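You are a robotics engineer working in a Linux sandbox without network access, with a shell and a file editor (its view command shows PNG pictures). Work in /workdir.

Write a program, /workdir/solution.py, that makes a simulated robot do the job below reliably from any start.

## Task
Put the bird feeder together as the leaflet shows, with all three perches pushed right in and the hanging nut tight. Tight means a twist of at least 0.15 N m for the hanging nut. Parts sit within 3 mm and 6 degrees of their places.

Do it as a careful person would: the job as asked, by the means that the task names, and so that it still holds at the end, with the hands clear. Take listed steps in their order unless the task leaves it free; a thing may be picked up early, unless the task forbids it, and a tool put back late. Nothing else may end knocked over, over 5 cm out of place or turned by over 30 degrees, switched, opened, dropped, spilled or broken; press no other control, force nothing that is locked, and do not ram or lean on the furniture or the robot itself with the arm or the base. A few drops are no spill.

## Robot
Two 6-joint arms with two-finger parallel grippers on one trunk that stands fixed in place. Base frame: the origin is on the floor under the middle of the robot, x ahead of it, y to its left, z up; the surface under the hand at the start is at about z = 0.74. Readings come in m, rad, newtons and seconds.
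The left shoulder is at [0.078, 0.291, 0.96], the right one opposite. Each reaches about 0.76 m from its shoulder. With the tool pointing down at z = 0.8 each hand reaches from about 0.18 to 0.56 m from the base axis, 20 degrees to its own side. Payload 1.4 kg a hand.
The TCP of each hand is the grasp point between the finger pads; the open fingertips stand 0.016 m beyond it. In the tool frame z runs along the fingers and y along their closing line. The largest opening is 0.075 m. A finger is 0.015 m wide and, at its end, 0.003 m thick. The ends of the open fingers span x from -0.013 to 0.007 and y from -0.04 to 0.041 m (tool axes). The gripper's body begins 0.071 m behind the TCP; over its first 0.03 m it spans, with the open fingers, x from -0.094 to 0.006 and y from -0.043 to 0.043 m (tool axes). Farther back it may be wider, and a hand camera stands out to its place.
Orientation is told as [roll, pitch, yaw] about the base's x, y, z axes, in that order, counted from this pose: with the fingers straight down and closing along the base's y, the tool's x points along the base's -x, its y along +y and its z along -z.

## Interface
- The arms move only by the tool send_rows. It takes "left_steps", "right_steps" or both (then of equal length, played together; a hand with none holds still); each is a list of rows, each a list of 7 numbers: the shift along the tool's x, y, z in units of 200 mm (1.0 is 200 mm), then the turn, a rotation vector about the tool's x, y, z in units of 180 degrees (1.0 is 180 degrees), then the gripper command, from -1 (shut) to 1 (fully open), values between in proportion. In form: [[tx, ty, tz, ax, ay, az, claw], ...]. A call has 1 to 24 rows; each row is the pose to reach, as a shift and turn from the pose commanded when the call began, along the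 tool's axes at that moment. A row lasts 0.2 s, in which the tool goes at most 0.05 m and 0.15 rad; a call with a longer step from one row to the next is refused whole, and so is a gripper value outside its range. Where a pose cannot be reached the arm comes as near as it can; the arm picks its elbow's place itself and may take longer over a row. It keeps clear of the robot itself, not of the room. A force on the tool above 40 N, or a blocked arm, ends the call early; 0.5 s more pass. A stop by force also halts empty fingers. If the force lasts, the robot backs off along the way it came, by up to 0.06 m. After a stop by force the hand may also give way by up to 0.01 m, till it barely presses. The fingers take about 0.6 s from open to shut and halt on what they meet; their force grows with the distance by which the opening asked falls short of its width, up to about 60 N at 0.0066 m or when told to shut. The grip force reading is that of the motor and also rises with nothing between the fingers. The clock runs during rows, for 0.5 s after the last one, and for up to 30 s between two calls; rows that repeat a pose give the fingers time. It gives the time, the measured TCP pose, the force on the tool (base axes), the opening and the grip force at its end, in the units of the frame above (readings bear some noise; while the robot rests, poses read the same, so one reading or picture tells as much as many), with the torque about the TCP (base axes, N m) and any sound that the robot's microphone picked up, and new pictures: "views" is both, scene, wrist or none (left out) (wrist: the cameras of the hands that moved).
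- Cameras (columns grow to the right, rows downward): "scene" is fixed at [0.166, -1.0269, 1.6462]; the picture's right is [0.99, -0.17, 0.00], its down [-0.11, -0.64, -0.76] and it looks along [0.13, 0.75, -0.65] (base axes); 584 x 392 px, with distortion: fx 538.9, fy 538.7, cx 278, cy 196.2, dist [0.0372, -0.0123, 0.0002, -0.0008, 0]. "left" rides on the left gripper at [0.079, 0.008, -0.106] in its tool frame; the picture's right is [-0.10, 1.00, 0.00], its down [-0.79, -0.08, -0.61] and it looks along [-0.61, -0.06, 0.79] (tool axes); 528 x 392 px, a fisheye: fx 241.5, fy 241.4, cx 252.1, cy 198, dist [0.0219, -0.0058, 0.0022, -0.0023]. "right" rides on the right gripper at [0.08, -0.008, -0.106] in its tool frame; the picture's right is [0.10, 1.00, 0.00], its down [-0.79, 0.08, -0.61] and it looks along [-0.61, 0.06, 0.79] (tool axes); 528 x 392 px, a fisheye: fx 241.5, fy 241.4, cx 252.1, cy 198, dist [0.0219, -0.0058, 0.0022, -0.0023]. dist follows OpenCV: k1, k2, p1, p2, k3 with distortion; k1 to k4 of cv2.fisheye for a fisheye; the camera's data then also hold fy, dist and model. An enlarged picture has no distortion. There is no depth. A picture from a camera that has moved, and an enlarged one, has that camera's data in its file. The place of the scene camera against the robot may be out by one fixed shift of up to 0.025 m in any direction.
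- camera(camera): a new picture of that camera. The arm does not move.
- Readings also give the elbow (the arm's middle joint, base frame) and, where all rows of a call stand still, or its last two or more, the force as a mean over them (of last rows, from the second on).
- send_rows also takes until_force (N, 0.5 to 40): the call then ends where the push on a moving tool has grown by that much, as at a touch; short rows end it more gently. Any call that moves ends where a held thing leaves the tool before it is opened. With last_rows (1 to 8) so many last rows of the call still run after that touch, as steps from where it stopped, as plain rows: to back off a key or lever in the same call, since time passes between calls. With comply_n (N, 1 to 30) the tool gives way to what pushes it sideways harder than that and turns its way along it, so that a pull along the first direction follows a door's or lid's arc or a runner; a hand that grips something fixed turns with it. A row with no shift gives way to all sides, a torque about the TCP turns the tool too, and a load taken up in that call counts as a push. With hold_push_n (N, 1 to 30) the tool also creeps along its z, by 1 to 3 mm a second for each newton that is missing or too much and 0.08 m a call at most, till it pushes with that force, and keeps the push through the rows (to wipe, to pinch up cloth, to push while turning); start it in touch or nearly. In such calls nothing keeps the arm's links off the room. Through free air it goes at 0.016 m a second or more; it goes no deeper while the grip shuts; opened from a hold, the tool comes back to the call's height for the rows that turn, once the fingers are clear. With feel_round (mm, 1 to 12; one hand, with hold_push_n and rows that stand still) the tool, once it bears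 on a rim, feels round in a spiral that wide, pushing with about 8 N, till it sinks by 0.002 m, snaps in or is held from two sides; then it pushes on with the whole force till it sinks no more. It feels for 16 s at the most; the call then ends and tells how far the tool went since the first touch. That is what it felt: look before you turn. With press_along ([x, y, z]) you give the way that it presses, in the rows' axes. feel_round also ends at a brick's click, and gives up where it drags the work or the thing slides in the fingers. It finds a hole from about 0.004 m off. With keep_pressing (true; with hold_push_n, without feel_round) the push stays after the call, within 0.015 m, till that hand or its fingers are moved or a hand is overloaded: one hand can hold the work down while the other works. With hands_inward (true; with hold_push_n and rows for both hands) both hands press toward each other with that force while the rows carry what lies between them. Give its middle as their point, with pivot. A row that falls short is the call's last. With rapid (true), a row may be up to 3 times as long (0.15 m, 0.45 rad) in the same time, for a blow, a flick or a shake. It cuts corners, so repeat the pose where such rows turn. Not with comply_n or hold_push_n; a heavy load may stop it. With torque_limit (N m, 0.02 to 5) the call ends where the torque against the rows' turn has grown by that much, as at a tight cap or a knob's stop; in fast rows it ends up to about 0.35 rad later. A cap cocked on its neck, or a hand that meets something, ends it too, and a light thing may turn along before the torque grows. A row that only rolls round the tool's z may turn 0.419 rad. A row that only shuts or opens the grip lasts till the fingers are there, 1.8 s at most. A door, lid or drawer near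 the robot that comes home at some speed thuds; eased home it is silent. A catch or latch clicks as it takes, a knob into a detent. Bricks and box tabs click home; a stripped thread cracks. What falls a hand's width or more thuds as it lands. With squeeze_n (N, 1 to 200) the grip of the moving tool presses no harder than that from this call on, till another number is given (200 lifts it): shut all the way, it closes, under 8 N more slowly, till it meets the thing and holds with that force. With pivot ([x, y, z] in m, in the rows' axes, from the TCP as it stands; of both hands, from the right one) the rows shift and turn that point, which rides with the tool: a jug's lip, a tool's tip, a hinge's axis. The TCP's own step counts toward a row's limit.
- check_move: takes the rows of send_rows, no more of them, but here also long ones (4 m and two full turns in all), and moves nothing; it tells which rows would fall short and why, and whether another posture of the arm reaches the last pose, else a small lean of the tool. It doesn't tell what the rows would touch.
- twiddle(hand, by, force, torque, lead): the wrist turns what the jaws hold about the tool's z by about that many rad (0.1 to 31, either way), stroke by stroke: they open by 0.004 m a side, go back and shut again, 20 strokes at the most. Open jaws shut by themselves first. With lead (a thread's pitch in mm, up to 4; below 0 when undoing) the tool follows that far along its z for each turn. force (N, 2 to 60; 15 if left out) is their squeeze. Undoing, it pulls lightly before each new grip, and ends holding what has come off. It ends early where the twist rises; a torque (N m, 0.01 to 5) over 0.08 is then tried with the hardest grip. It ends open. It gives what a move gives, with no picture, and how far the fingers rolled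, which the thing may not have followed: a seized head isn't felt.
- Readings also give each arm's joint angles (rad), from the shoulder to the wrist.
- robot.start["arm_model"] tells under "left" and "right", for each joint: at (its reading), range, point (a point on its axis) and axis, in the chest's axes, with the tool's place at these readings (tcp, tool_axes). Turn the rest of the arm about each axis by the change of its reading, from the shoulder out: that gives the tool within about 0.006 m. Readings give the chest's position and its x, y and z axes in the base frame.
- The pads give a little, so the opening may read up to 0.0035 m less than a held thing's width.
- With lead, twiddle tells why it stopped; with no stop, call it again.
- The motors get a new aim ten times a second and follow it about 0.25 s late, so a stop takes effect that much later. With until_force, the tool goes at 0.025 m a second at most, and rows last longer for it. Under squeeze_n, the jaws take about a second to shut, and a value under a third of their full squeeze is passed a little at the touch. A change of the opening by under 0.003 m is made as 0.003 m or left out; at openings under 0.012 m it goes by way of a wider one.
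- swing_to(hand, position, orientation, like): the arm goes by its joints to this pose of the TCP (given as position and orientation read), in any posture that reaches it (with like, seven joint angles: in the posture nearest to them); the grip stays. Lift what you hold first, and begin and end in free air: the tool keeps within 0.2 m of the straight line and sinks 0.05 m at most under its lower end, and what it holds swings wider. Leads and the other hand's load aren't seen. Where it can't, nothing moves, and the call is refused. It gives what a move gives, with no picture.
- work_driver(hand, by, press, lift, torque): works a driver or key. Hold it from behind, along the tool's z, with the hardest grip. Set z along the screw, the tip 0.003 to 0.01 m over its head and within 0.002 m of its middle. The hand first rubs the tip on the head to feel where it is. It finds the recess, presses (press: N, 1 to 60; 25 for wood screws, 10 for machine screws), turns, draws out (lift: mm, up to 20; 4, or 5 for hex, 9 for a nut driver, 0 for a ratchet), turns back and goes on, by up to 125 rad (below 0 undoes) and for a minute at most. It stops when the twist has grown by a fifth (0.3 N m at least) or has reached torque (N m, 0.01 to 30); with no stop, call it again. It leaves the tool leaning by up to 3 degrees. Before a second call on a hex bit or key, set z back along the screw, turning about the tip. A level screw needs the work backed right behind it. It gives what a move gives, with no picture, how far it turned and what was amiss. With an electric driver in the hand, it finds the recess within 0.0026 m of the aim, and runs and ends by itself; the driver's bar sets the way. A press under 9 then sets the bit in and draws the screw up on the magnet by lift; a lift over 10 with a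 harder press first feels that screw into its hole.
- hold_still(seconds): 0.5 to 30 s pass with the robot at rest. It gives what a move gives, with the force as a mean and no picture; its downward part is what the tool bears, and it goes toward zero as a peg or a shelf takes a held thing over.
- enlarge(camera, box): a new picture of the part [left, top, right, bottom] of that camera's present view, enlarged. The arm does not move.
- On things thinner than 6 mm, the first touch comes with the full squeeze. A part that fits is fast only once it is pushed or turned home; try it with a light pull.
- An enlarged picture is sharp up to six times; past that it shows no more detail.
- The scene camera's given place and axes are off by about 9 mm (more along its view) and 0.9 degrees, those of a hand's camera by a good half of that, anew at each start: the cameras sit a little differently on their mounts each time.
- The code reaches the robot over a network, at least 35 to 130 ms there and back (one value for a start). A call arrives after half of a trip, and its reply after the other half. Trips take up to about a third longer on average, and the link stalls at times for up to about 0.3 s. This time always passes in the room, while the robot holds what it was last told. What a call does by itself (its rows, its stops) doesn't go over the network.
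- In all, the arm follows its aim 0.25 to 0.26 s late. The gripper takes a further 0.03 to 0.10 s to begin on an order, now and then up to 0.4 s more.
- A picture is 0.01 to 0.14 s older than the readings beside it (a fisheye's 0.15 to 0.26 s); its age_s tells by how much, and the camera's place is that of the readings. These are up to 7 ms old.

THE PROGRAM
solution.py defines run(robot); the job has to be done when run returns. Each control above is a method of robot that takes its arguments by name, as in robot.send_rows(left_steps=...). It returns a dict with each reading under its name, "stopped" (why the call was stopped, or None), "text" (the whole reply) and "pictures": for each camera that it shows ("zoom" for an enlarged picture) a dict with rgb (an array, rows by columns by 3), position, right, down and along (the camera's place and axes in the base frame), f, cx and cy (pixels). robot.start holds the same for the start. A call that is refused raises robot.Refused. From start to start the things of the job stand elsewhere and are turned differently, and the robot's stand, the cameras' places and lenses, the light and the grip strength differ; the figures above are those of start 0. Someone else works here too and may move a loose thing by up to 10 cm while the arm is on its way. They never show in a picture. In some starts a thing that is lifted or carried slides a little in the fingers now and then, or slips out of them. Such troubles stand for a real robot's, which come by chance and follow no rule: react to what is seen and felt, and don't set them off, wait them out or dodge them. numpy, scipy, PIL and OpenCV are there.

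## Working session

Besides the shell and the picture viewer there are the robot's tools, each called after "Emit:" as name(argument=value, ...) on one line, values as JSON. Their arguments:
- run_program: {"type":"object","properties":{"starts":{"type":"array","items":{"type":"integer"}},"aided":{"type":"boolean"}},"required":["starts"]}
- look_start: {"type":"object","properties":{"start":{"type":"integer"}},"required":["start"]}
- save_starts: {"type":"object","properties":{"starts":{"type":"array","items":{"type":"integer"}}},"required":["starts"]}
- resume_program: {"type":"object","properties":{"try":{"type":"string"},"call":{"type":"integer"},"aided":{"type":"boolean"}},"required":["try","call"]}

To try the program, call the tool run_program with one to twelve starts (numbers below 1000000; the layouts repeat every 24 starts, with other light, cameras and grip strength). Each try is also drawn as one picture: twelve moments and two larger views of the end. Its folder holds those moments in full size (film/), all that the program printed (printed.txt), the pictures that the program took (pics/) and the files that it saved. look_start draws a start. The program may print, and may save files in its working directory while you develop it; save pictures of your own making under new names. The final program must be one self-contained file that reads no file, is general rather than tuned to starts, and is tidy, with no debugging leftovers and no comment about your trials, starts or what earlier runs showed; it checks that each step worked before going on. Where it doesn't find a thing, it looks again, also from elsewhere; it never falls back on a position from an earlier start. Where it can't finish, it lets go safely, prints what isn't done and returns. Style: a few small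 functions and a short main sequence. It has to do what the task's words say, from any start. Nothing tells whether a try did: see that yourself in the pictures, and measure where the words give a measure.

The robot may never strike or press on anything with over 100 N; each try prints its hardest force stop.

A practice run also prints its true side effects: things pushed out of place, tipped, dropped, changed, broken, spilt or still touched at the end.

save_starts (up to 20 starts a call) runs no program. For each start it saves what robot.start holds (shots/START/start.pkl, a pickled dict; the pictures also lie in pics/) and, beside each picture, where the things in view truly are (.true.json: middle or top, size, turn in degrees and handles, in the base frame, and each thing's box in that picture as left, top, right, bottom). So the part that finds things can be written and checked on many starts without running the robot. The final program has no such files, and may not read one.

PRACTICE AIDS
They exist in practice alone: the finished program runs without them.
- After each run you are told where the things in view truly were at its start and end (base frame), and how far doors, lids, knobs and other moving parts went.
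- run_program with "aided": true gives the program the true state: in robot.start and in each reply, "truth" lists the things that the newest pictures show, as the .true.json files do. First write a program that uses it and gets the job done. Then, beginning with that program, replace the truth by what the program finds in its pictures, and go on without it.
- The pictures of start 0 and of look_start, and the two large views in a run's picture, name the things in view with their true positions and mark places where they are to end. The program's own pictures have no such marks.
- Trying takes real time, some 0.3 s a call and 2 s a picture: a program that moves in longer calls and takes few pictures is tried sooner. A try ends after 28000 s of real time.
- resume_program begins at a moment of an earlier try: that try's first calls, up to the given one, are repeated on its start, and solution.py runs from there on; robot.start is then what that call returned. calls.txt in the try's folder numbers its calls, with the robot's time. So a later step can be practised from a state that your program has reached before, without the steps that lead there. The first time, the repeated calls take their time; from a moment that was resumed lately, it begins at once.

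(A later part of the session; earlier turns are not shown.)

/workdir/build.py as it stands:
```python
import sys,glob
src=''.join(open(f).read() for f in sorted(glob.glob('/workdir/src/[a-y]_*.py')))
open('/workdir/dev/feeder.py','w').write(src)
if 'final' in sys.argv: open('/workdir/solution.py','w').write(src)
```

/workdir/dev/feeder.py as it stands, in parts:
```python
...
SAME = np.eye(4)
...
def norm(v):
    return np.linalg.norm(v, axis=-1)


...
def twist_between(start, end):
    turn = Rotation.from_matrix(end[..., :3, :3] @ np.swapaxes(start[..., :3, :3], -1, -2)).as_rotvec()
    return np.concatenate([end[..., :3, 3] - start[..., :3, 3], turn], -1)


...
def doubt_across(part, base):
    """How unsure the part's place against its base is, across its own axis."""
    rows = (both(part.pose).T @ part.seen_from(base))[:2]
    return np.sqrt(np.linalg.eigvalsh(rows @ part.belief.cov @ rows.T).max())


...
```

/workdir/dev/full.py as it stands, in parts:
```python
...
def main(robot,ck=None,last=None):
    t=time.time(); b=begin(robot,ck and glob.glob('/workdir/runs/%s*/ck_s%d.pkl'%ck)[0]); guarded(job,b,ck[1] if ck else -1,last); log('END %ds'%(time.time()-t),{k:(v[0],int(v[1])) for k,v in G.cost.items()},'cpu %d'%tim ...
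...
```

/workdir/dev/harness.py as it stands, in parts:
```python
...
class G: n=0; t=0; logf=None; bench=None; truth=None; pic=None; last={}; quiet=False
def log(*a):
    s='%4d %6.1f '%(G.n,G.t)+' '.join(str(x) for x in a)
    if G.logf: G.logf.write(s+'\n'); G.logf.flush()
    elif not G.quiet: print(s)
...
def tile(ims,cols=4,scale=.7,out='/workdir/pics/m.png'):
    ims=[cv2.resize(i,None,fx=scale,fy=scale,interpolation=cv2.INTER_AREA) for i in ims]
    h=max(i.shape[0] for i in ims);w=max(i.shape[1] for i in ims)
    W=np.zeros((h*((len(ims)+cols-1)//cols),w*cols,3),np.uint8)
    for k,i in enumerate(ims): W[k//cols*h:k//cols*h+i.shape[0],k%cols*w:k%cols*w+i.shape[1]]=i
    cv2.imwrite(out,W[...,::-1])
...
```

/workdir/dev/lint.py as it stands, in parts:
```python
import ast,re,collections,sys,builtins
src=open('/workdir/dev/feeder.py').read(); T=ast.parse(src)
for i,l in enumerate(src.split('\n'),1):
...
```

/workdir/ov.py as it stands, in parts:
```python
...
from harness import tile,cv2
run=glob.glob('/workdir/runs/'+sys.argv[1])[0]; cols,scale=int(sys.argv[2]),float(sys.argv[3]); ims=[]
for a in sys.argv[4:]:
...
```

```bash
cd /workdir && awk '$2>400 && $2<830' runs/085_start167/calls.txt | awk '{printf "%s:%s:%s ", $1,$2,substr($4,1,3)}' | fold -w 200
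```

```text
246:400.6:sen 247:401.6:sen 248:402.6:sen 249:403.6:sen 250:404.6:sen 251:405.6:sen 252:407.8:sen 253:409.6:sen 254:409.7:enl 255:410.1:enl 256:414.7:sen 257:418.3:sen 258:418.4:enl 259:418.9:enl 260:
419.1:enl 261:419.4:enl 262:419.6:enl 263:419.9:enl 264:420.1:enl 265:422.5:sen 266:425.6:sen 267:425.6:enl 268:427.4:sen 269:427.5:enl 270:429.3:sen 271:431.3:sen 272:433.1:sen 273:433.2:enl 274:438.
4:sen 275:441.9:sen 276:441.9:enl 277:442.6:enl 278:446.0:sen 279:447.6:sen 280:448.6:sen 281:449.6:sen 282:449.7:enl 283:450.0:enl 284:450.5:enl 285:451.8:sen 286:452.8:sen 287:453.8:sen 288:454.8:se
n 289:455.8:sen 290:460.8:sen 291:463.6:sen 292:465.2:sen 293:466.2:sen 294:467.6:sen 295:469.1:sen 296:470.9:sen 297:476.0:sen 298:477.2:sen 299:478.2:sen 300:478.3:enl 301:478.8:enl 302:483.7:sen 30
3:483.8:enl 304:484.2:enl 305:484.5:enl 306:484.8:enl 307:485.0:enl 308:485.2:enl 309:486.9:sen 310:489.7:sen 311:489.8:enl 312:491.6:sen 313:491.7:enl 314:493.6:sen 315:494.6:sen 316:496.6:sen 317:49
8.4:sen 318:499.4:sen 319:499.5:enl 320:504.9:sen 321:505.9:sen 322:505.9:enl 323:506.5:enl 324:511.4:sen 325:514.4:sen 326:515.4:sen 327:516.4:sen 328:516.5:enl 329:516.8:enl 330:517.1:enl 331:521.8:
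sen 332:525.4:sen 333:525.4:enl 334:526.0:enl 335:526.5:enl 336:527.6:sen 337:528.6:sen 338:529.6:sen 339:530.6:sen 340:531.6:sen 341:532.6:sen 342:533.6:sen 343:535.2:sen 344:540.3:sen 345:543.1:sen 
346:544.7:sen 347:546.3:sen 348:547.7:sen 349:549.1:sen 350:551.5:sen 351:552.6:sen 352:555.2:sen 353:555.3:enl 354:556.0:enl 355:556.2:enl 356:559.2:sen 357:559.3:enl 358:559.9:enl 359:560.1:enl 360:
563.8:sen 361:563.9:cam 362:564.5:enl 363:565.9:enl 364:570.2:sen 365:573.3:sen 366:576.5:sen 367:576.6:enl 368:578.6:cam 369:578.7:cam 370:579.3:enl 371:582.0:sen 372:582.0:enl 373:587.3:sen 374:587.
4:enl 375:587.6:enl 376:591.4:sen 377:591.5:enl 378:593.5:cam 379:594.1:enl 380:595.5:enl 381:599.6:sen 382:602.4:sen 383:602.5:cam 384:603.1:enl 385:604.4:enl 386:609.0:sen 387:609.1:cam 388:609.7:en
l 389:611.3:enl 390:615.1:sen 391:615.2:cam 392:615.8:enl 393:617.3:enl 394:621.4:sen 395:621.4:cam 396:622.0:enl 397:626.3:sen 398:626.4:enl 399:631.6:sen 400:631.7:enl 401:631.9:enl 402:636.5:sen 40
3:636.6:cam 404:637.2:enl 405:639.3:enl 406:644.1:sen 407:644.2:cam 408:644.8:enl 409:648.1:sen 410:648.2:cam 411:648.8:enl 412:650.5:enl 413:654.7:sen 414:654.8:cam 415:655.4:enl 416:656.7:enl 417:65
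8.0:enl 418:658.4:enl 419:658.6:enl 420:658.9:enl 421:659.1:enl 422:673.0:sen 423:676.6:sen 424:677.6:sen 425:677.7:enl 426:679.6:sen 427:679.7:enl 428:681.6:sen 429:682.6:sen 430:684.8:sen 431:686.2:
sen 432:687.9:sen 433:687.9:enl 434:695.3:sen 435:696.1:sen 436:701.1:sen 437:701.2:enl 438:702.5:sen 439:704.1:sen 440:705.5:sen 441:707.0:sen 442:708.8:sen 443:710.6:sen 444:710.7:enl 445:711.4:enl 
446:716.2:sen 447:717.5:sen 448:720.4:sen 449:720.5:enl 450:722.2:sen 451:723.3:sen 452:723.3:enl 453:725.1:sen 454:727.1:sen 455:728.9:sen 456:729.0:enl 457:734.3:sen 458:735.7:sen 459:735.8:enl 460:
736.3:enl 461:736.9:enl 462:740.1:sen 463:741.0:sen 464:742.1:sen 465:743.1:sen 466:743.2:enl 467:743.5:enl 468:744.0:enl 469:747.5:sen 470:751.5:sen 471:752.5:sen 472:752.6:enl 473:753.1:enl 474:753.
6:enl 475:754.7:sen 476:755.8:sen 477:756.7:sen 478:757.8:sen 479:758.8:sen 480:759.8:sen 481:760.7:sen 482:761.8:sen 483:762.8:sen 484:764.1:sen 485:765.6:sen 486:767.4:sen 487:772.5:sen 488:773.7:se
n 489:773.8:enl 490:774.4:enl 491:775.7:sen 492:779.5:sen 493:783.1:sen 494:783.2:enl 495:783.7:enl 496:783.9:enl 497:784.2:enl 498:786.2:sen 499:789.9:sen 500:791.0:sen 501:791.1:enl 502:793.1:sen 50
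3:793.2:enl 504:795.0:sen 505:798.2:sen 506:800.6:sen 507:800.6:enl 508:803.0:sen 509:806.4:sen 510:806.5:enl 511:807.1:enl 512:807.8:enl 513:811.0:sen 514:812.6:sen 515:812.7:enl 516:815.9:sen 517:81
7.5:sen 518:817.5:enl 519:817.9:enl 520:818.5:enl 521:821.6:sen 522:824.9:sen 523:825.0:enl 524:825.5:enl 525:825.8:enl 526:827.0:sen 527:828.1:sen 528:829.1:sen 
```

```bash
cd /workdir && cat > pv.py <<'EOF'
"pv.py RUN cols scale first last : tiles the program's own pictures between two call numbers"
import sys,glob,os; sys.path.insert(0,'/workdir/dev')
from harness import tile,cv2
run=glob.glob('/workdir/runs/'+sys.argv[1])[0]; cols,scale=int(sys.argv[2]),float(sys.argv[3]); ims=[]
want=set()
for a in sys.argv[4:]:
    lo,_,hi=a.partition('-'); want|=set(range(int(lo),int(hi or lo)+1))
for f in sorted(glob.glob(run+'/pics/*.png')):
    n=int(os.path.basename(f).split('_')[0])
    if n in want:
        im=cv2.imread(f)[...,::-1].copy(); cv2.putText(im,os.path.basename(f)[:-4],(3,28),0,1,(255,255,0),2); ims.append(im)
print(len(ims)); tile(ims,cols,scale)
EOF
ls runs/085_start167/pics/*.png | sed 's/.*\///; s/.png//' | awk -F_ '$1>=180 && $1<=260' | tr '\n' ' '; python3 pv.py 085_start167 6 0.45 319-367
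```

```text
183_zoom 184_zoom 187_zoom 188_zoom 189_zoom 190_zoom 191_zoom 192_zoom 193_zoom 194_zoom 198_zoom 200_zoom 207_zoom 212_zoom 220_zoom 224_zoom 225_zoom 229_zoom 231_zoom 232_zoom 244_zoom 245_zoom 246_zoom 247_zoom 248_zoom 249_zoom 250_zoom 251_zoom 252_zoom 254_zoom 255_zoom 259_zoom 16
```

View /workdir/pics/m.png

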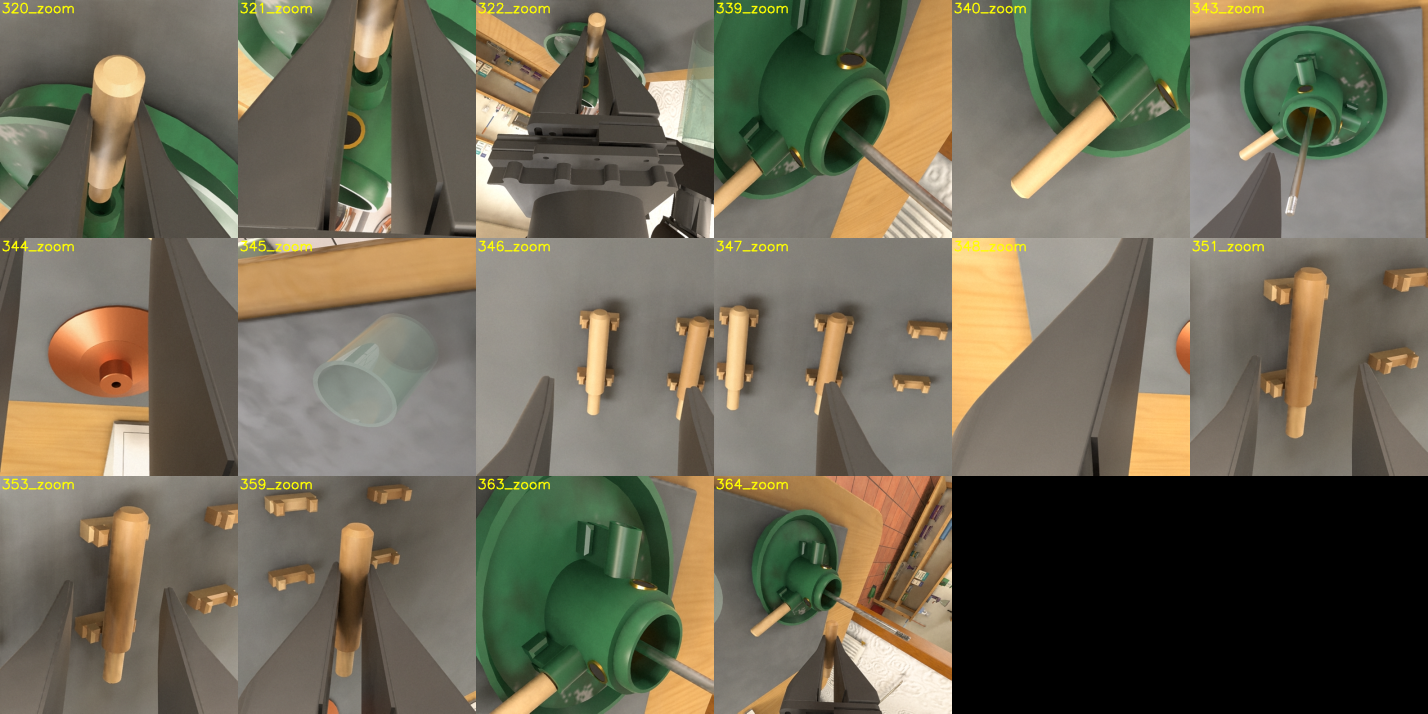

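```bash
cd /workdir && cat > pv.py <<'EOF'
"pv.py RUN cols scale first-last ... : tiles the program's own pictures between call numbers"
import sys,glob,os; sys.path.insert(0,'/workdir/dev')
from harness import tile,cv2
run=glob.glob('/workdir/runs/'+sys.argv[1])[0]; cols,scale=int(sys.argv[2]),float(sys.argv[3]); ims=[]
want=set()
for a in sys.argv[4:]:
    lo,_,hi=a.partition('-'); want|=set(range(int(lo),int(hi or lo)+1))
calls=[l.split() for l in open(run+'/calls.txt')]; calls=[c for c in calls if c and c[0].isdigit() and c[3] in('enlarge','camera')]
pics=sorted((f for f in glob.glob(run+'/pics/*.png') if int(os.path.basename(f).split('_')[0])),key=lambda f:int(os.path.basename(f).split('_')[0]))
print(len(calls),len(pics))
for c,f in zip(calls,pics):
    if int(c[0]) in want:
        im=cv2.imread(f)[...,::-1].copy(); cv2.putText(im,c[0]+' '+c[1]+' p'+os.path.basename(f)[:-9],(3,28),0,1,(255,255,0),2); ims.append(im)
print(len(ims)); tile(ims,cols,scale)
EOF
python3 pv.py 085_start167 6 0.45 328-393
```

```text
366 366
35
```

View /workdir/pics/m.png

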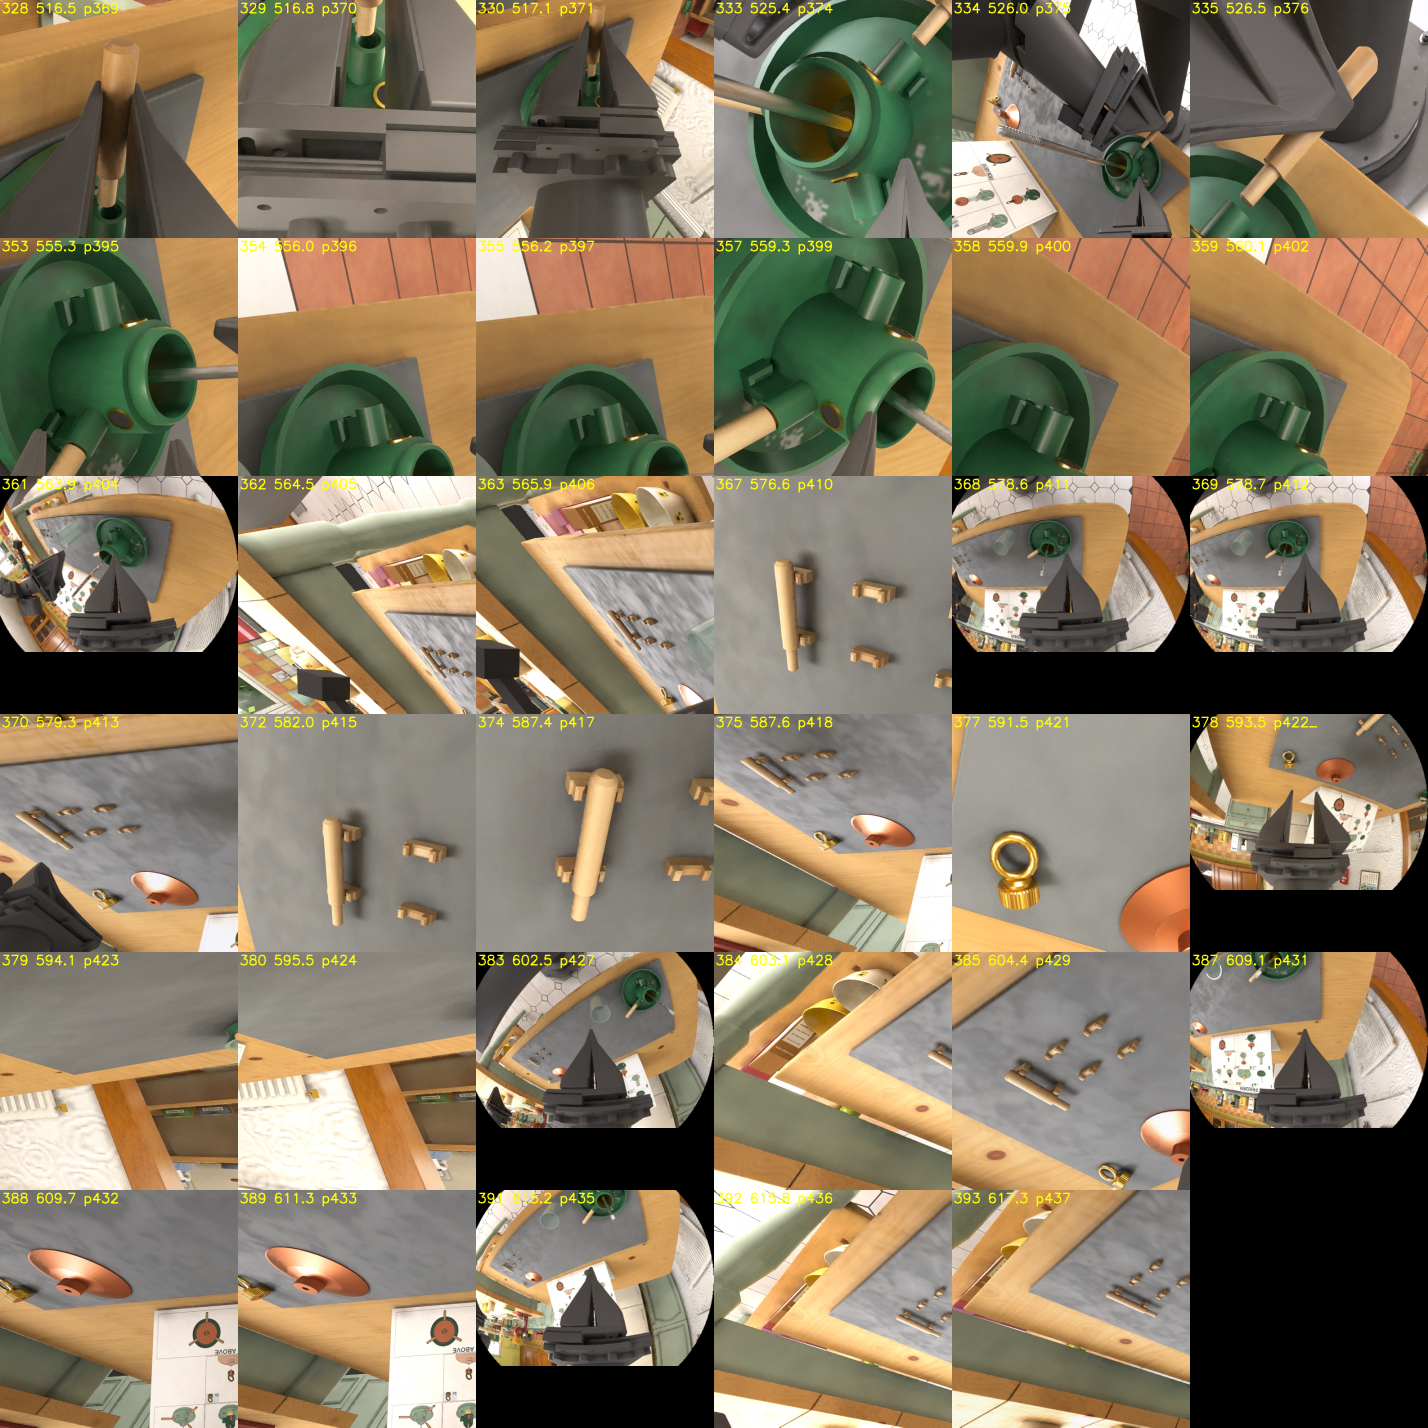

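```bash
cd /workdir && cat > dev/probe.py <<'EOF'
import sys; sys.path.insert(0,'/workdir/dev')
import numpy as np, cv2
def run(robot):
    s=robot.start
    print({k:s[k] for k in s if k.endswith(('position','gap','force','orientation')) and not k.startswith('chest')})
    for cam in ('left','right','scene'):
        r=robot.camera(camera=cam); cv2.imwrite(cam+'.jpg',r['pictures'][cam]['rgb'][...,::-1])
        for t in r.get('truth',[]):
            if t['name'].split()[-1] in ('perch','collar','dish'): print(cam,t['name'],t['centre'],t.get('tilt'),t.get('turn'),t.get('foot_top_z'))
    for cam in ('left','right'):
        r=robot.enlarge(camera=cam,box=[170,90,340,260]); cv2.imwrite(cam+'z.jpg',r['pictures']['zoom']['rgb'][...,::-1])
EOF
cp dev/probe.py solution.py
for r in 146 158; do echo $r; awk '$2>330 && $2<560' runs/085_start$r/calls.txt | awk '{printf "%s:%s:%s ", $1,$2,substr($4,1,1)}' | fold -w 220; echo; done
```

```text
146
222:350.3:s 223:355.3:s 224:356.1:s 225:356.1:e 226:358.0:s 227:358.0:e 228:360.0:s 229:361.9:s 230:363.3:s 231:364.9:s 232:365.9:s 233:365.9:e 234:371.3:s 235:374.5:s 236:374.5:e 237:375.9:s 238:376.8:s 239:377.8:s 240:
379.4:s 241:380.7:s 242:382.1:s 243:383.9:s 244:385.6:s 245:385.7:e 246:386.2:e 247:387.6:s 248:390.8:s 249:392.3:s 250:395.1:s 251:395.2:e 252:396.9:s 253:397.0:e 254:398.7:s 255:400.6:s 256:402.6:s 257:403.6:s 258:403.
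6:e 259:408.9:s 260:410.1:s 261:410.1:e 262:410.6:e 263:413.5:s 264:414.5:s 265:415.4:s 266:415.5:e 267:415.7:e 268:416.2:e 269:417.4:s 270:418.4:s 271:419.4:s 272:420.3:s 273:421.3:s 274:422.3:s 275:423.5:s 276:424.9:s 
277:426.2:s 278:428.0:s 279:429.1:s 280:433.1:s 281:433.1:e 282:433.8:e 283:437.7:s 284:437.8:e 285:438.3:e 286:438.5:e 287:438.7:e 288:438.9:e 289:440.6:s 290:443.4:s 291:443.5:e 292:445.2:s 293:445.3:e 294:447.0:s 295:
448.0:s 296:449.0:s 297:450.0:s 298:452.0:s 299:453.7:s 300:454.7:s 301:454.8:e 302:459.0:s 303:459.1:e 304:459.6:e 305:463.4:s 306:465.7:s 307:466.7:s 308:466.8:e 309:467.0:e 310:467.5:e 311:468.8:s 312:469.8:s 313:470.
8:s 314:471.7:s 315:472.7:s 316:473.7:s 317:478.6:s 318:481.4:s 319:482.4:s 320:483.9:s 321:484.9:s 322:485.9:s 323:486.9:s 324:488.4:s 325:489.5:s 326:490.4:s 327:491.4:s 328:492.4:s 329:493.4:s 330:494.4:s 331:496.1:s 
332:497.0:s 333:498.0:s 334:499.0:s 335:499.9:s 336:500.9:s 337:501.9:s 338:502.9:s 339:503.8:s 340:504.8:s 341:505.8:s 342:506.7:s 343:507.7:s 344:508.6:s 345:509.6:s 346:510.6:s 347:511.6:s 348:512.8:s 349:514.3:s 350:
515.3:s 351:516.3:s 352:517.2:s 353:518.2:s 354:519.1:s 355:520.1:s 356:521.1:s 357:522.1:s 358:523.0:s 359:523.2:e 360:523.5:e 361:524.0:e 362:527.2:s 363:531.0:s 364:534.7:s 365:534.8:e 366:535.4:e 367:535.8:e 368:537.
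0:s 369:538.0:s 370:539.0:s 371:540.0:s 372:541.0:s 373:542.5:s 374:544.1:s 375:545.7:s 376:547.0:s 377:548.6:s 378:550.4:s 379:553.1:s 380:555.7:s 381:555.8:e 382:556.3:e 383:559.2:s 384:559.3:e 385:559.8:e 
158
226:331.2:s 227:333.0:s 228:334.6:s 229:334.6:e 230:339.1:s 231:342.1:s 232:342.1:e 233:342.6:e 234:344.5:s 235:349.3:s 236:349.3:e 237:351.4:s 238:351.4:e 239:353.4:s 240:355.3:s 241:357.1:s 242:358.0:s 243:358.1:e 244:
363.6:s 245:368.6:s 246:370.5:s 247:370.6:e 248:371.0:e 249:373.8:s 250:375.4:s 251:375.4:e 252:379.5:s 253:381.0:s 254:381.1:e 255:381.6:e 256:382.0:e 257:384.1:s 258:389.2:s 259:390.1:s 260:390.2:e 261:390.5:e 262:391.
9:s 263:392.9:s 264:393.8:s 265:394.8:s 266:395.7:s 267:397.5:s 268:399.3:s 269:399.3:e 270:399.7:e 271:403.7:s 272:407.1:s 273:408.3:s 274:413.1:s 275:413.1:e 276:413.5:e 277:413.7:e 278:413.9:e 279:414.1:e 280:414.2:e 
281:414.4:e 282:416.4:s 283:419.6:s 284:419.6:e 285:421.4:s 286:421.4:e 287:423.1:s 288:424.0:s 289:426.0:s 290:427.8:s 291:428.7:s 292:428.8:e 293:434.0:s 294:436.3:s 295:436.4:e 296:437.0:e 297:440.1:s 298:441.0:s 299:
442.0:s 300:442.0:e 301:442.2:e 302:442.5:e 303:447.4:s 304:451.6:s 305:454.9:s 306:455.0:e 307:455.4:e 308:455.7:e 309:456.8:s 310:457.8:s 311:458.9:s 312:459.9:s 313:460.9:s 314:461.8:s 315:463.4:s 316:468.3:s 317:471.
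1:s 318:472.6:s 319:474.4:s 320:475.3:s 321:476.3:s 322:477.9:s 323:478.8:s 324:480.4:s 325:482.1:s 326:483.1:s 327:484.0:s 328:485.0:s 329:486.5:s 330:488.1:s 331:489.6:s 332:491.0:s 333:492.4:s 334:494.8:s 335:499.8:s 
336:500.9:s 337:501.0:e 338:501.6:e 339:501.8:e 340:505.2:s 341:508.8:s 342:513.6:s 343:513.6:e 344:514.0:e 345:514.3:e 346:514.5:e 347:514.7:e 348:515.5:e 349:515.7:e 350:515.9:e 351:516.4:e 352:516.8:e 353:517.0:e 354:
517.2:e 355:517.4:e 356:517.6:e 357:517.8:e 358:519.6:s 359:524.6:s 360:525.4:s 361:526.6:s 362:526.6:e 363:528.3:s 364:528.4:e 365:530.1:s 366:532.1:s 367:533.8:s 368:534.8:s 369:534.8:e 370:540.1:s 371:541.5:s 372:546.
0:s 373:546.1:e 374:547.8:s 375:548.8:s 376:549.8:s 377:550.8:s 378:552.3:s 379:553.7:s 380:555.5:s 381:557.4:s 
```

Emit:
resume_program(try="085_start167", call=349, aided=true)

```text
start 167: the program ran to its end; ended at 550 s after 5 calls; force stops 0; side effects: bf perch1 on the floor; picture: runs/086_start167/film.png
truly, at the start (base frame, m): feeder dish middle [0.499, -0.073, 0.84], turned 88.0 degrees; seed cone middle [0.388, 0.226, 0.762], turned 97.0 degrees; port collar middle [0.53, 0.145, 0.778], turned -156.0 degrees; perch middle [0.421, -0.215, 0.763], turned -90.0 degrees; perch middle [0.421, -0.275, 0.763], turned -90.0 degrees; perch middle [0.421, -0.335, 0.763], turned -90.0 degrees; seed tube middle [0.356, 0.112, 0.791], turned 63.0 degrees; feeder roof middle [0.59, -0.286, 0.765], turned 31.0 degrees; hanging nut middle [0.593, -0.423, 0.758], turned -65.0 degrees; bird feeder parts board middle [0.49, -0.045, 0.751], turned -90.0 degrees
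truly, at the end (base frame, m): feeder dish middle [0.387, 0.263, 0.84], turned 29.0 degrees; seed cone middle [0.387, 0.264, 0.776], turned -108.0 degrees; port collar middle [0.392, 0.256, 0.792], turned 28.0 degrees; perch middle [0.421, 0.204, 0.785], turned 28.0 degrees; perch middle [-0.268, 0.392, 0.006], turned -103.0 degrees; perch middle [0.421, -0.335, 0.763], turned -90.0 degrees; seed tube middle [0.356, 0.112, 0.791], turned 63.0 degrees; feeder roof middle [0.59, -0.286, 0.765], turned 31.0 degrees; hanging nut middle [0.592, -0.422, 0.758], turned -65.0 degrees; bird feeder parts board middle [0.49, -0.045, 0.751], turned -90.0 degrees
{'left_position': [0.3811, 0.3245, 0.8353], 'left_orientation': [-0.363, 0.59, 0.691], 'left_force': [-0.5, -0.2, 0.1], 'left_mean force': [-0.77, -0.68, 0.45], 'left_finger_gap': 0.0, 'left_gripper_force': 33.6, 'right_position': [0.3403, 0.2546, 0.8056], 'right_orientation': [0.695, 0.028, -0.087], 'right_force': [-0.5, -0.7, -0.5], 'right_mean force': [-1.53, -1.3, 0.47], 'right_finger_gap': 0.0295, 'right_gripper_force': 0.0}
left feeder dish [0.387, 0.263, 0.84] 0 None [0.749, 0.931]
left port collar [0.392, 0.256, 0.792] 0 None [0.762, 0.821]
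left perch [0.421, 0.204, 0.785] 94 None [0.774, 0.795]
left perch [-0.242, 0.385, 0.032] 139 None [0.0, 0.065]
left perch [0.421, -0.335, 0.763] 90 None [0.757, 0.769]
right feeder dish [0.387, 0.263, 0.84] 0 None [0.749, 0.931]
right port collar [0.392, 0.256, 0.792] 0 None [0.762, 0.821]
right perch [0.421, 0.204, 0.785] 94 None [0.774, 0.795]
right perch [-0.266, 0.391, 0.008] 91 None [0.0, 0.015]
right perch [0.421, -0.335, 0.763] 90 None [0.757, 0.769]
scene feeder dish [0.387, 0.263, 0.84] 0 None [0.749, 0.931]
scene port collar [0.392, 0.256, 0.792] 0 None [0.762, 0.821]
scene perch [0.421, 0.204, 0.785] 94 None [0.774, 0.795]
scene perch [-0.267, 0.391, 0.007] 90 None [-0.001, 0.014]
scene perch [0.421, -0.335, 0.763] 90 None [0.757, 0.769]
```

Emit:
resume_program(try="085_start167", call=348, aided=true)

```text
start 167: the program ran to its end; ended at 548 s after 5 calls; force stops 0; side effects: bf perch1 is still touched; picture: runs/087_start167/film.png
truly, at the start (base frame, m): feeder dish middle [0.499, -0.073, 0.84], turned 88.0 degrees; seed cone middle [0.388, 0.226, 0.762], turned 97.0 degrees; port collar middle [0.53, 0.145, 0.778], turned -156.0 degrees; perch middle [0.421, -0.215, 0.763], turned -90.0 degrees; perch middle [0.421, -0.275, 0.763], turned -90.0 degrees; perch middle [0.421, -0.335, 0.763], turned -90.0 degrees; seed tube middle [0.356, 0.112, 0.791], turned 63.0 degrees; feeder roof middle [0.59, -0.286, 0.765], turned 31.0 degrees; hanging nut middle [0.593, -0.423, 0.758], turned -65.0 degrees; bird feeder parts board middle [0.49, -0.045, 0.751], turned -90.0 degrees
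truly, at the end (base frame, m): feeder dish middle [0.387, 0.263, 0.84], turned 29.0 degrees; seed cone middle [0.387, 0.264, 0.776], turned -108.0 degrees; port collar middle [0.392, 0.256, 0.792], turned 28.0 degrees; perch middle [0.421, 0.204, 0.785], turned 28.0 degrees; perch middle [0.321, 0.266, 0.798], turned -92.0 degrees; perch middle [0.421, -0.335, 0.763], turned -90.0 degrees; seed tube middle [0.356, 0.112, 0.791], turned 63.0 degrees; feeder roof middle [0.59, -0.286, 0.765], turned 31.0 degrees; hanging nut middle [0.592, -0.422, 0.758], turned -65.0 degrees; bird feeder parts board middle [0.49, -0.045, 0.751], turned -90.0 degrees
{'left_position': [0.3811, 0.3244, 0.8353], 'left_orientation': [-0.363, 0.59, 0.691], 'left_force': [-0.6, -0.2, 0.1], 'left_finger_gap': 0.0, 'left_gripper_force': 34.7, 'right_position': [0.317, 0.2593, 0.8064], 'right_orientation': [0.688, 0.068, -0.039], 'right_force': [-3.9, -0.7, 0.2], 'right_finger_gap': 0.0105, 'right_gripper_force': 59.0}
left feeder dish [0.387, 0.263, 0.84] 0 None [0.749, 0.931]
left port collar [0.392, 0.256, 0.792] 0 None [0.762, 0.822]
left perch [0.421, 0.204, 0.785] 94 None [0.774, 0.795]
left perch [0.321, 0.266, 0.798] 92 None [0.79, 0.806]
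left perch [0.421, -0.335, 0.763] 90 None [0.757, 0.769]
right feeder dish [0.387, 0.263, 0.84] 0 None [0.749, 0.931]
right port collar [0.392, 0.256, 0.792] 0 None [0.762, 0.822]
right perch [0.421, 0.204, 0.785] 94 None [0.774, 0.795]
right perch [0.321, 0.266, 0.798] 92 None [0.79, 0.806]
right perch [0.421, -0.335, 0.763] 90 None [0.757, 0.769]
scene feeder dish [0.387, 0.263, 0.84] 0 None [0.749, 0.931]
scene port collar [0.392, 0.256, 0.792] 0 None [0.762, 0.822]
scene perch [0.421, 0.204, 0.785] 94 None [0.774, 0.795]
scene perch [0.321, 0.266, 0.798] 92 None [0.79, 0.806]
scene perch [0.421, -0.335, 0.763] 90 None [0.757, 0.769]
```

Emit:
resume_program(try="085_start167", call=343, aided=true)

```text
start 167: the program ran to its end; ended at 536 s after 5 calls; force stops 0; side effects: bf perch1 is still touched; picture: runs/088_start167/film.png
truly, at the start (base frame, m): feeder dish middle [0.499, -0.073, 0.84], turned 88.0 degrees; seed cone middle [0.388, 0.226, 0.762], turned 97.0 degrees; port collar middle [0.53, 0.145, 0.778], turned -156.0 degrees; perch middle [0.421, -0.215, 0.763], turned -90.0 degrees; perch middle [0.421, -0.275, 0.763], turned -90.0 degrees; perch middle [0.421, -0.335, 0.763], turned -90.0 degrees; seed tube middle [0.356, 0.112, 0.791], turned 63.0 degrees; feeder roof middle [0.59, -0.286, 0.765], turned 31.0 degrees; hanging nut middle [0.593, -0.423, 0.758], turned -65.0 degrees; bird feeder parts board middle [0.49, -0.045, 0.751], turned -90.0 degrees
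truly, at the end (base frame, m): feeder dish middle [0.387, 0.263, 0.84], turned 29.0 degrees; seed cone middle [0.387, 0.263, 0.776], turned -108.0 degrees; port collar middle [0.392, 0.256, 0.792], turned 28.0 degrees; perch middle [0.421, 0.204, 0.785], turned 28.0 degrees; perch middle [0.303, 0.266, 0.794], turned -90.0 degrees; perch middle [0.421, -0.335, 0.763], turned -90.0 degrees; seed tube middle [0.356, 0.112, 0.791], turned 63.0 degrees; feeder roof middle [0.59, -0.286, 0.765], turned 31.0 degrees; hanging nut middle [0.592, -0.422, 0.758], turned -65.0 degrees; bird feeder parts board middle [0.49, -0.045, 0.751], turned -90.0 degrees
{'left_position': [0.3807, 0.3241, 0.8355], 'left_orientation': [-0.363, 0.59, 0.691], 'left_force': [-0.7, -0.3, 0.1], 'left_finger_gap': 0.0, 'left_gripper_force': 34.7, 'right_position': [0.2973, 0.2585, 0.8033], 'right_orientation': [0.677, 0.087, -0.013], 'right_force': [-4.2, -3.4, -0.1], 'right_finger_gap': 0.0105, 'right_gripper_force': 59.0}
left feeder dish [0.387, 0.263, 0.84] 0 None [0.749, 0.931]
left port collar [0.392, 0.256, 0.792] 0 None [0.762, 0.822]
left perch [0.421, 0.204, 0.785] 94 None [0.774, 0.795]
left perch [0.303, 0.266, 0.794] 91 None [0.787, 0.801]
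left perch [0.421, -0.335, 0.763] 90 None [0.757, 0.769]
right feeder dish [0.387, 0.263, 0.84] 0 None [0.749, 0.931]
right port collar [0.392, 0.256, 0.792] 0 None [0.762, 0.822]
right perch [0.421, 0.204, 0.785] 94 None [0.774, 0.795]
right perch [0.303, 0.266, 0.794] 91 None [0.787, 0.801]
right perch [0.421, -0.335, 0.763] 90 None [0.757, 0.769]
scene feeder dish [0.387, 0.263, 0.84] 0 None [0.749, 0.931]
scene port collar [0.392, 0.256, 0.792] 0 None [0.762, 0.822]
scene perch [0.421, 0.204, 0.785] 94 None [0.774, 0.795]
scene perch [0.303, 0.266, 0.794] 91 None [0.787, 0.801]
scene perch [0.421, -0.335, 0.763] 90 None [0.757, 0.769]
```

Emit:
resume_program(try="085_start167", call=335, aided=true)

```text
start 167: the program ran to its end; ended at 527 s after 5 calls; force stops 0; side effects: bf perch1 is still touched; picture: runs/089_start167/film.png
truly, at the start (base frame, m): feeder dish middle [0.499, -0.073, 0.84], turned 88.0 degrees; seed cone middle [0.388, 0.226, 0.762], turned 97.0 degrees; port collar middle [0.53, 0.145, 0.778], turned -156.0 degrees; perch middle [0.421, -0.215, 0.763], turned -90.0 degrees; perch middle [0.421, -0.275, 0.763], turned -90.0 degrees; perch middle [0.421, -0.335, 0.763], turned -90.0 degrees; seed tube middle [0.356, 0.112, 0.791], turned 63.0 degrees; feeder roof middle [0.59, -0.286, 0.765], turned 31.0 degrees; hanging nut middle [0.593, -0.423, 0.758], turned -65.0 degrees; bird feeder parts board middle [0.49, -0.045, 0.751], turned -90.0 degrees
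truly, at the end (base frame, m): feeder dish middle [0.387, 0.263, 0.84], turned 29.0 degrees; seed cone middle [0.387, 0.263, 0.776], turned -108.0 degrees; port collar middle [0.391, 0.256, 0.792], turned 29.0 degrees; perch middle [0.42, 0.204, 0.785], turned 28.0 degrees; perch middle [0.298, 0.264, 0.785], turned -91.0 degrees; perch middle [0.421, -0.335, 0.763], turned -90.0 degrees; seed tube middle [0.356, 0.112, 0.791], turned 63.0 degrees; feeder roof middle [0.59, -0.286, 0.765], turned 31.0 degrees; hanging nut middle [0.592, -0.422, 0.758], turned -65.0 degrees; bird feeder parts board middle [0.49, -0.045, 0.751], turned -90.0 degrees; gingerbread window gable middle [0.415, 0.2, 0.45], turned 90.0 degrees
{'left_position': [0.3804, 0.3239, 0.8355], 'left_orientation': [-0.361, 0.59, 0.689], 'left_force': [-0.4, -1.3, 0.1], 'left_finger_gap': 0.0, 'left_gripper_force': 34.6, 'right_position': [0.2905, 0.2569, 0.7947], 'right_orientation': [0.672, 0.098, -0.023], 'right_force': [-1.0, -2.2, 0.7], 'right_finger_gap': 0.0105, 'right_gripper_force': 58.9}
left feeder dish [0.387, 0.263, 0.84] 0 None [0.749, 0.931]
left port collar [0.391, 0.256, 0.792] 0 None [0.762, 0.821]
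left perch [0.42, 0.204, 0.785] 94 None [0.774, 0.795]
left perch [0.298, 0.264, 0.785] 90 None [0.778, 0.792]
left perch [0.421, -0.335, 0.763] 90 None [0.757, 0.769]
right feeder dish [0.387, 0.263, 0.84] 0 None [0.749, 0.931]
right port collar [0.391, 0.256, 0.792] 0 None [0.762, 0.821]
right perch [0.42, 0.204, 0.785] 94 None [0.774, 0.795]
right perch [0.298, 0.264, 0.785] 90 None [0.778, 0.792]
right perch [0.421, -0.335, 0.763] 90 None [0.757, 0.769]
scene feeder dish [0.387, 0.263, 0.84] 0 None [0.749, 0.931]
scene port collar [0.391, 0.256, 0.792] 0 None [0.762, 0.821]
scene perch [0.42, 0.204, 0.785] 94 None [0.774, 0.795]
scene perch [0.298, 0.264, 0.785] 90 None [0.778, 0.792]
scene perch [0.421, -0.335, 0.763] 90 None [0.757, 0.769]
```

Emit:
resume_program(try="085_start167", call=342, aided=true)

```text
start 167: the program ran to its end; ended at 534 s after 5 calls; force stops 0; side effects: bf perch1 is still touched; picture: runs/090_start167/film.png
truly, at the start (base frame, m): feeder dish middle [0.499, -0.073, 0.84], turned 88.0 degrees; seed cone middle [0.388, 0.226, 0.762], turned 97.0 degrees; port collar middle [0.53, 0.145, 0.778], turned -156.0 degrees; perch middle [0.421, -0.215, 0.763], turned -90.0 degrees; perch middle [0.421, -0.275, 0.763], turned -90.0 degrees; perch middle [0.421, -0.335, 0.763], turned -90.0 degrees; seed tube middle [0.356, 0.112, 0.791], turned 63.0 degrees; feeder roof middle [0.59, -0.286, 0.765], turned 31.0 degrees; hanging nut middle [0.593, -0.423, 0.758], turned -65.0 degrees; bird feeder parts board middle [0.49, -0.045, 0.751], turned -90.0 degrees
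truly, at the end (base frame, m): feeder dish middle [0.387, 0.263, 0.84], turned 29.0 degrees; seed cone middle [0.387, 0.263, 0.776], turned -108.0 degrees; port collar middle [0.392, 0.256, 0.792], turned 28.0 degrees; perch middle [0.421, 0.204, 0.785], turned 28.0 degrees; perch middle [0.303, 0.266, 0.793], turned -91.0 degrees; perch middle [0.421, -0.335, 0.763], turned -90.0 degrees; seed tube middle [0.356, 0.112, 0.791], turned 63.0 degrees; feeder roof middle [0.59, -0.286, 0.765], turned 31.0 degrees; hanging nut middle [0.592, -0.422, 0.758], turned -65.0 degrees; bird feeder parts board middle [0.49, -0.045, 0.751], turned -90.0 degrees
{'left_position': [0.3806, 0.324, 0.8355], 'left_orientation': [-0.363, 0.59, 0.691], 'left_force': [-0.8, -0.4, 0.1], 'left_finger_gap': 0.0, 'left_gripper_force': 34.7, 'right_position': [0.2961, 0.2591, 0.8021], 'right_orientation': [0.681, 0.08, -0.025], 'right_force': [-2.8, -3.4, -0.4], 'right_finger_gap': 0.0105, 'right_gripper_force': 59.0}
left feeder dish [0.387, 0.263, 0.84] 0 None [0.749, 0.931]
left port collar [0.392, 0.256, 0.792] 0 None [0.762, 0.821]
left perch [0.421, 0.204, 0.785] 94 None [0.774, 0.795]
left perch [0.303, 0.266, 0.793] 91 None [0.785, 0.8]
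left perch [0.421, -0.335, 0.763] 90 None [0.757, 0.769]
right feeder dish [0.387, 0.263, 0.84] 0 None [0.749, 0.931]
right port collar [0.392, 0.256, 0.792] 0 None [0.762, 0.821]
right perch [0.421, 0.204, 0.785] 94 None [0.774, 0.795]
right perch [0.303, 0.266, 0.793] 91 None [0.785, 0.8]
right perch [0.421, -0.335, 0.763] 90 None [0.757, 0.769]
scene feeder dish [0.387, 0.263, 0.84] 0 None [0.749, 0.931]
scene port collar [0.392, 0.256, 0.792] 0 None [0.762, 0.821]
scene perch [0.421, 0.204, 0.785] 94 None [0.774, 0.795]
scene perch [0.303, 0.266, 0.793] 91 None [0.785, 0.8]
scene perch [0.421, -0.335, 0.763] 90 None [0.757, 0.769]
```

```bash
cd /workdir && python3 pv.py 085_start146 6 0.45 301-312 358-400
```

```text
193 193
25
```

View /workdir/pics/m.png

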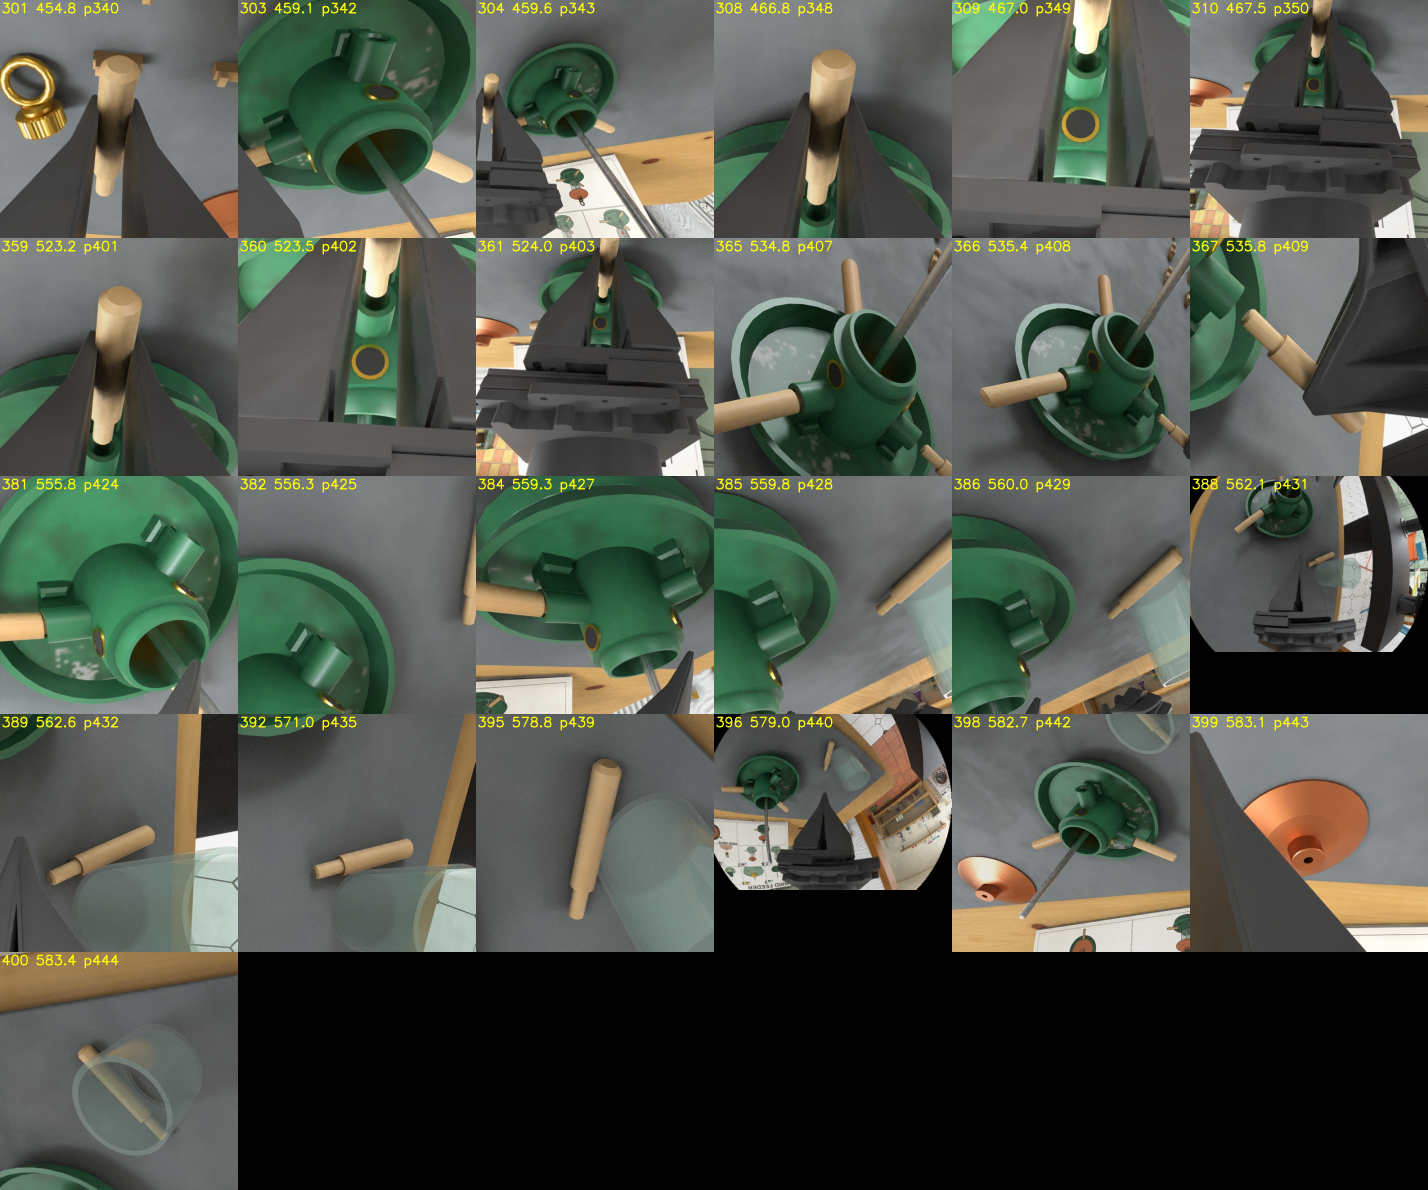

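```bash
cd /workdir && cat >> dev/full.py <<'EOF'
def rel_error(b):
    "believed minus true place of a held perch against the dish, mm"
    T=G.truth or []; d=next((t for t in T if t['name']=='feeder dish'),None)
    for p in b.perches:
        if isinstance(p.parent,F.Arm) and norm((p.middle-b.dish.middle)[:2])<.12:
            t=min((t for t in T if t['name']=='perch'),key=lambda t:norm(t['centre']-p.middle),default=None)
            if d and t and norm(t['centre']-p.middle)<.03:
                log('      ERR rel',(1e3*((p.middle-b.dish.middle)-(array(t['centre'])-d['centre']))).round(1),'collar',(twist_between(SAME,b.collar.local)*U).round(1),'doubt %.2f'%(1e3*doubt_across(p,b.collar)))
_look=F.look
def look_(arm,part):
    r=_look(arm,part); rel_error(arm.bench); return r
F.look=look_
EOF
cat > solution.py <<'EOF'
import sys; sys.path.insert(0,'/workdir/dev')
import full
def run(robot): full.main(robot,last=5)
EOF
python3 build.py
```

```text
(no output)
```

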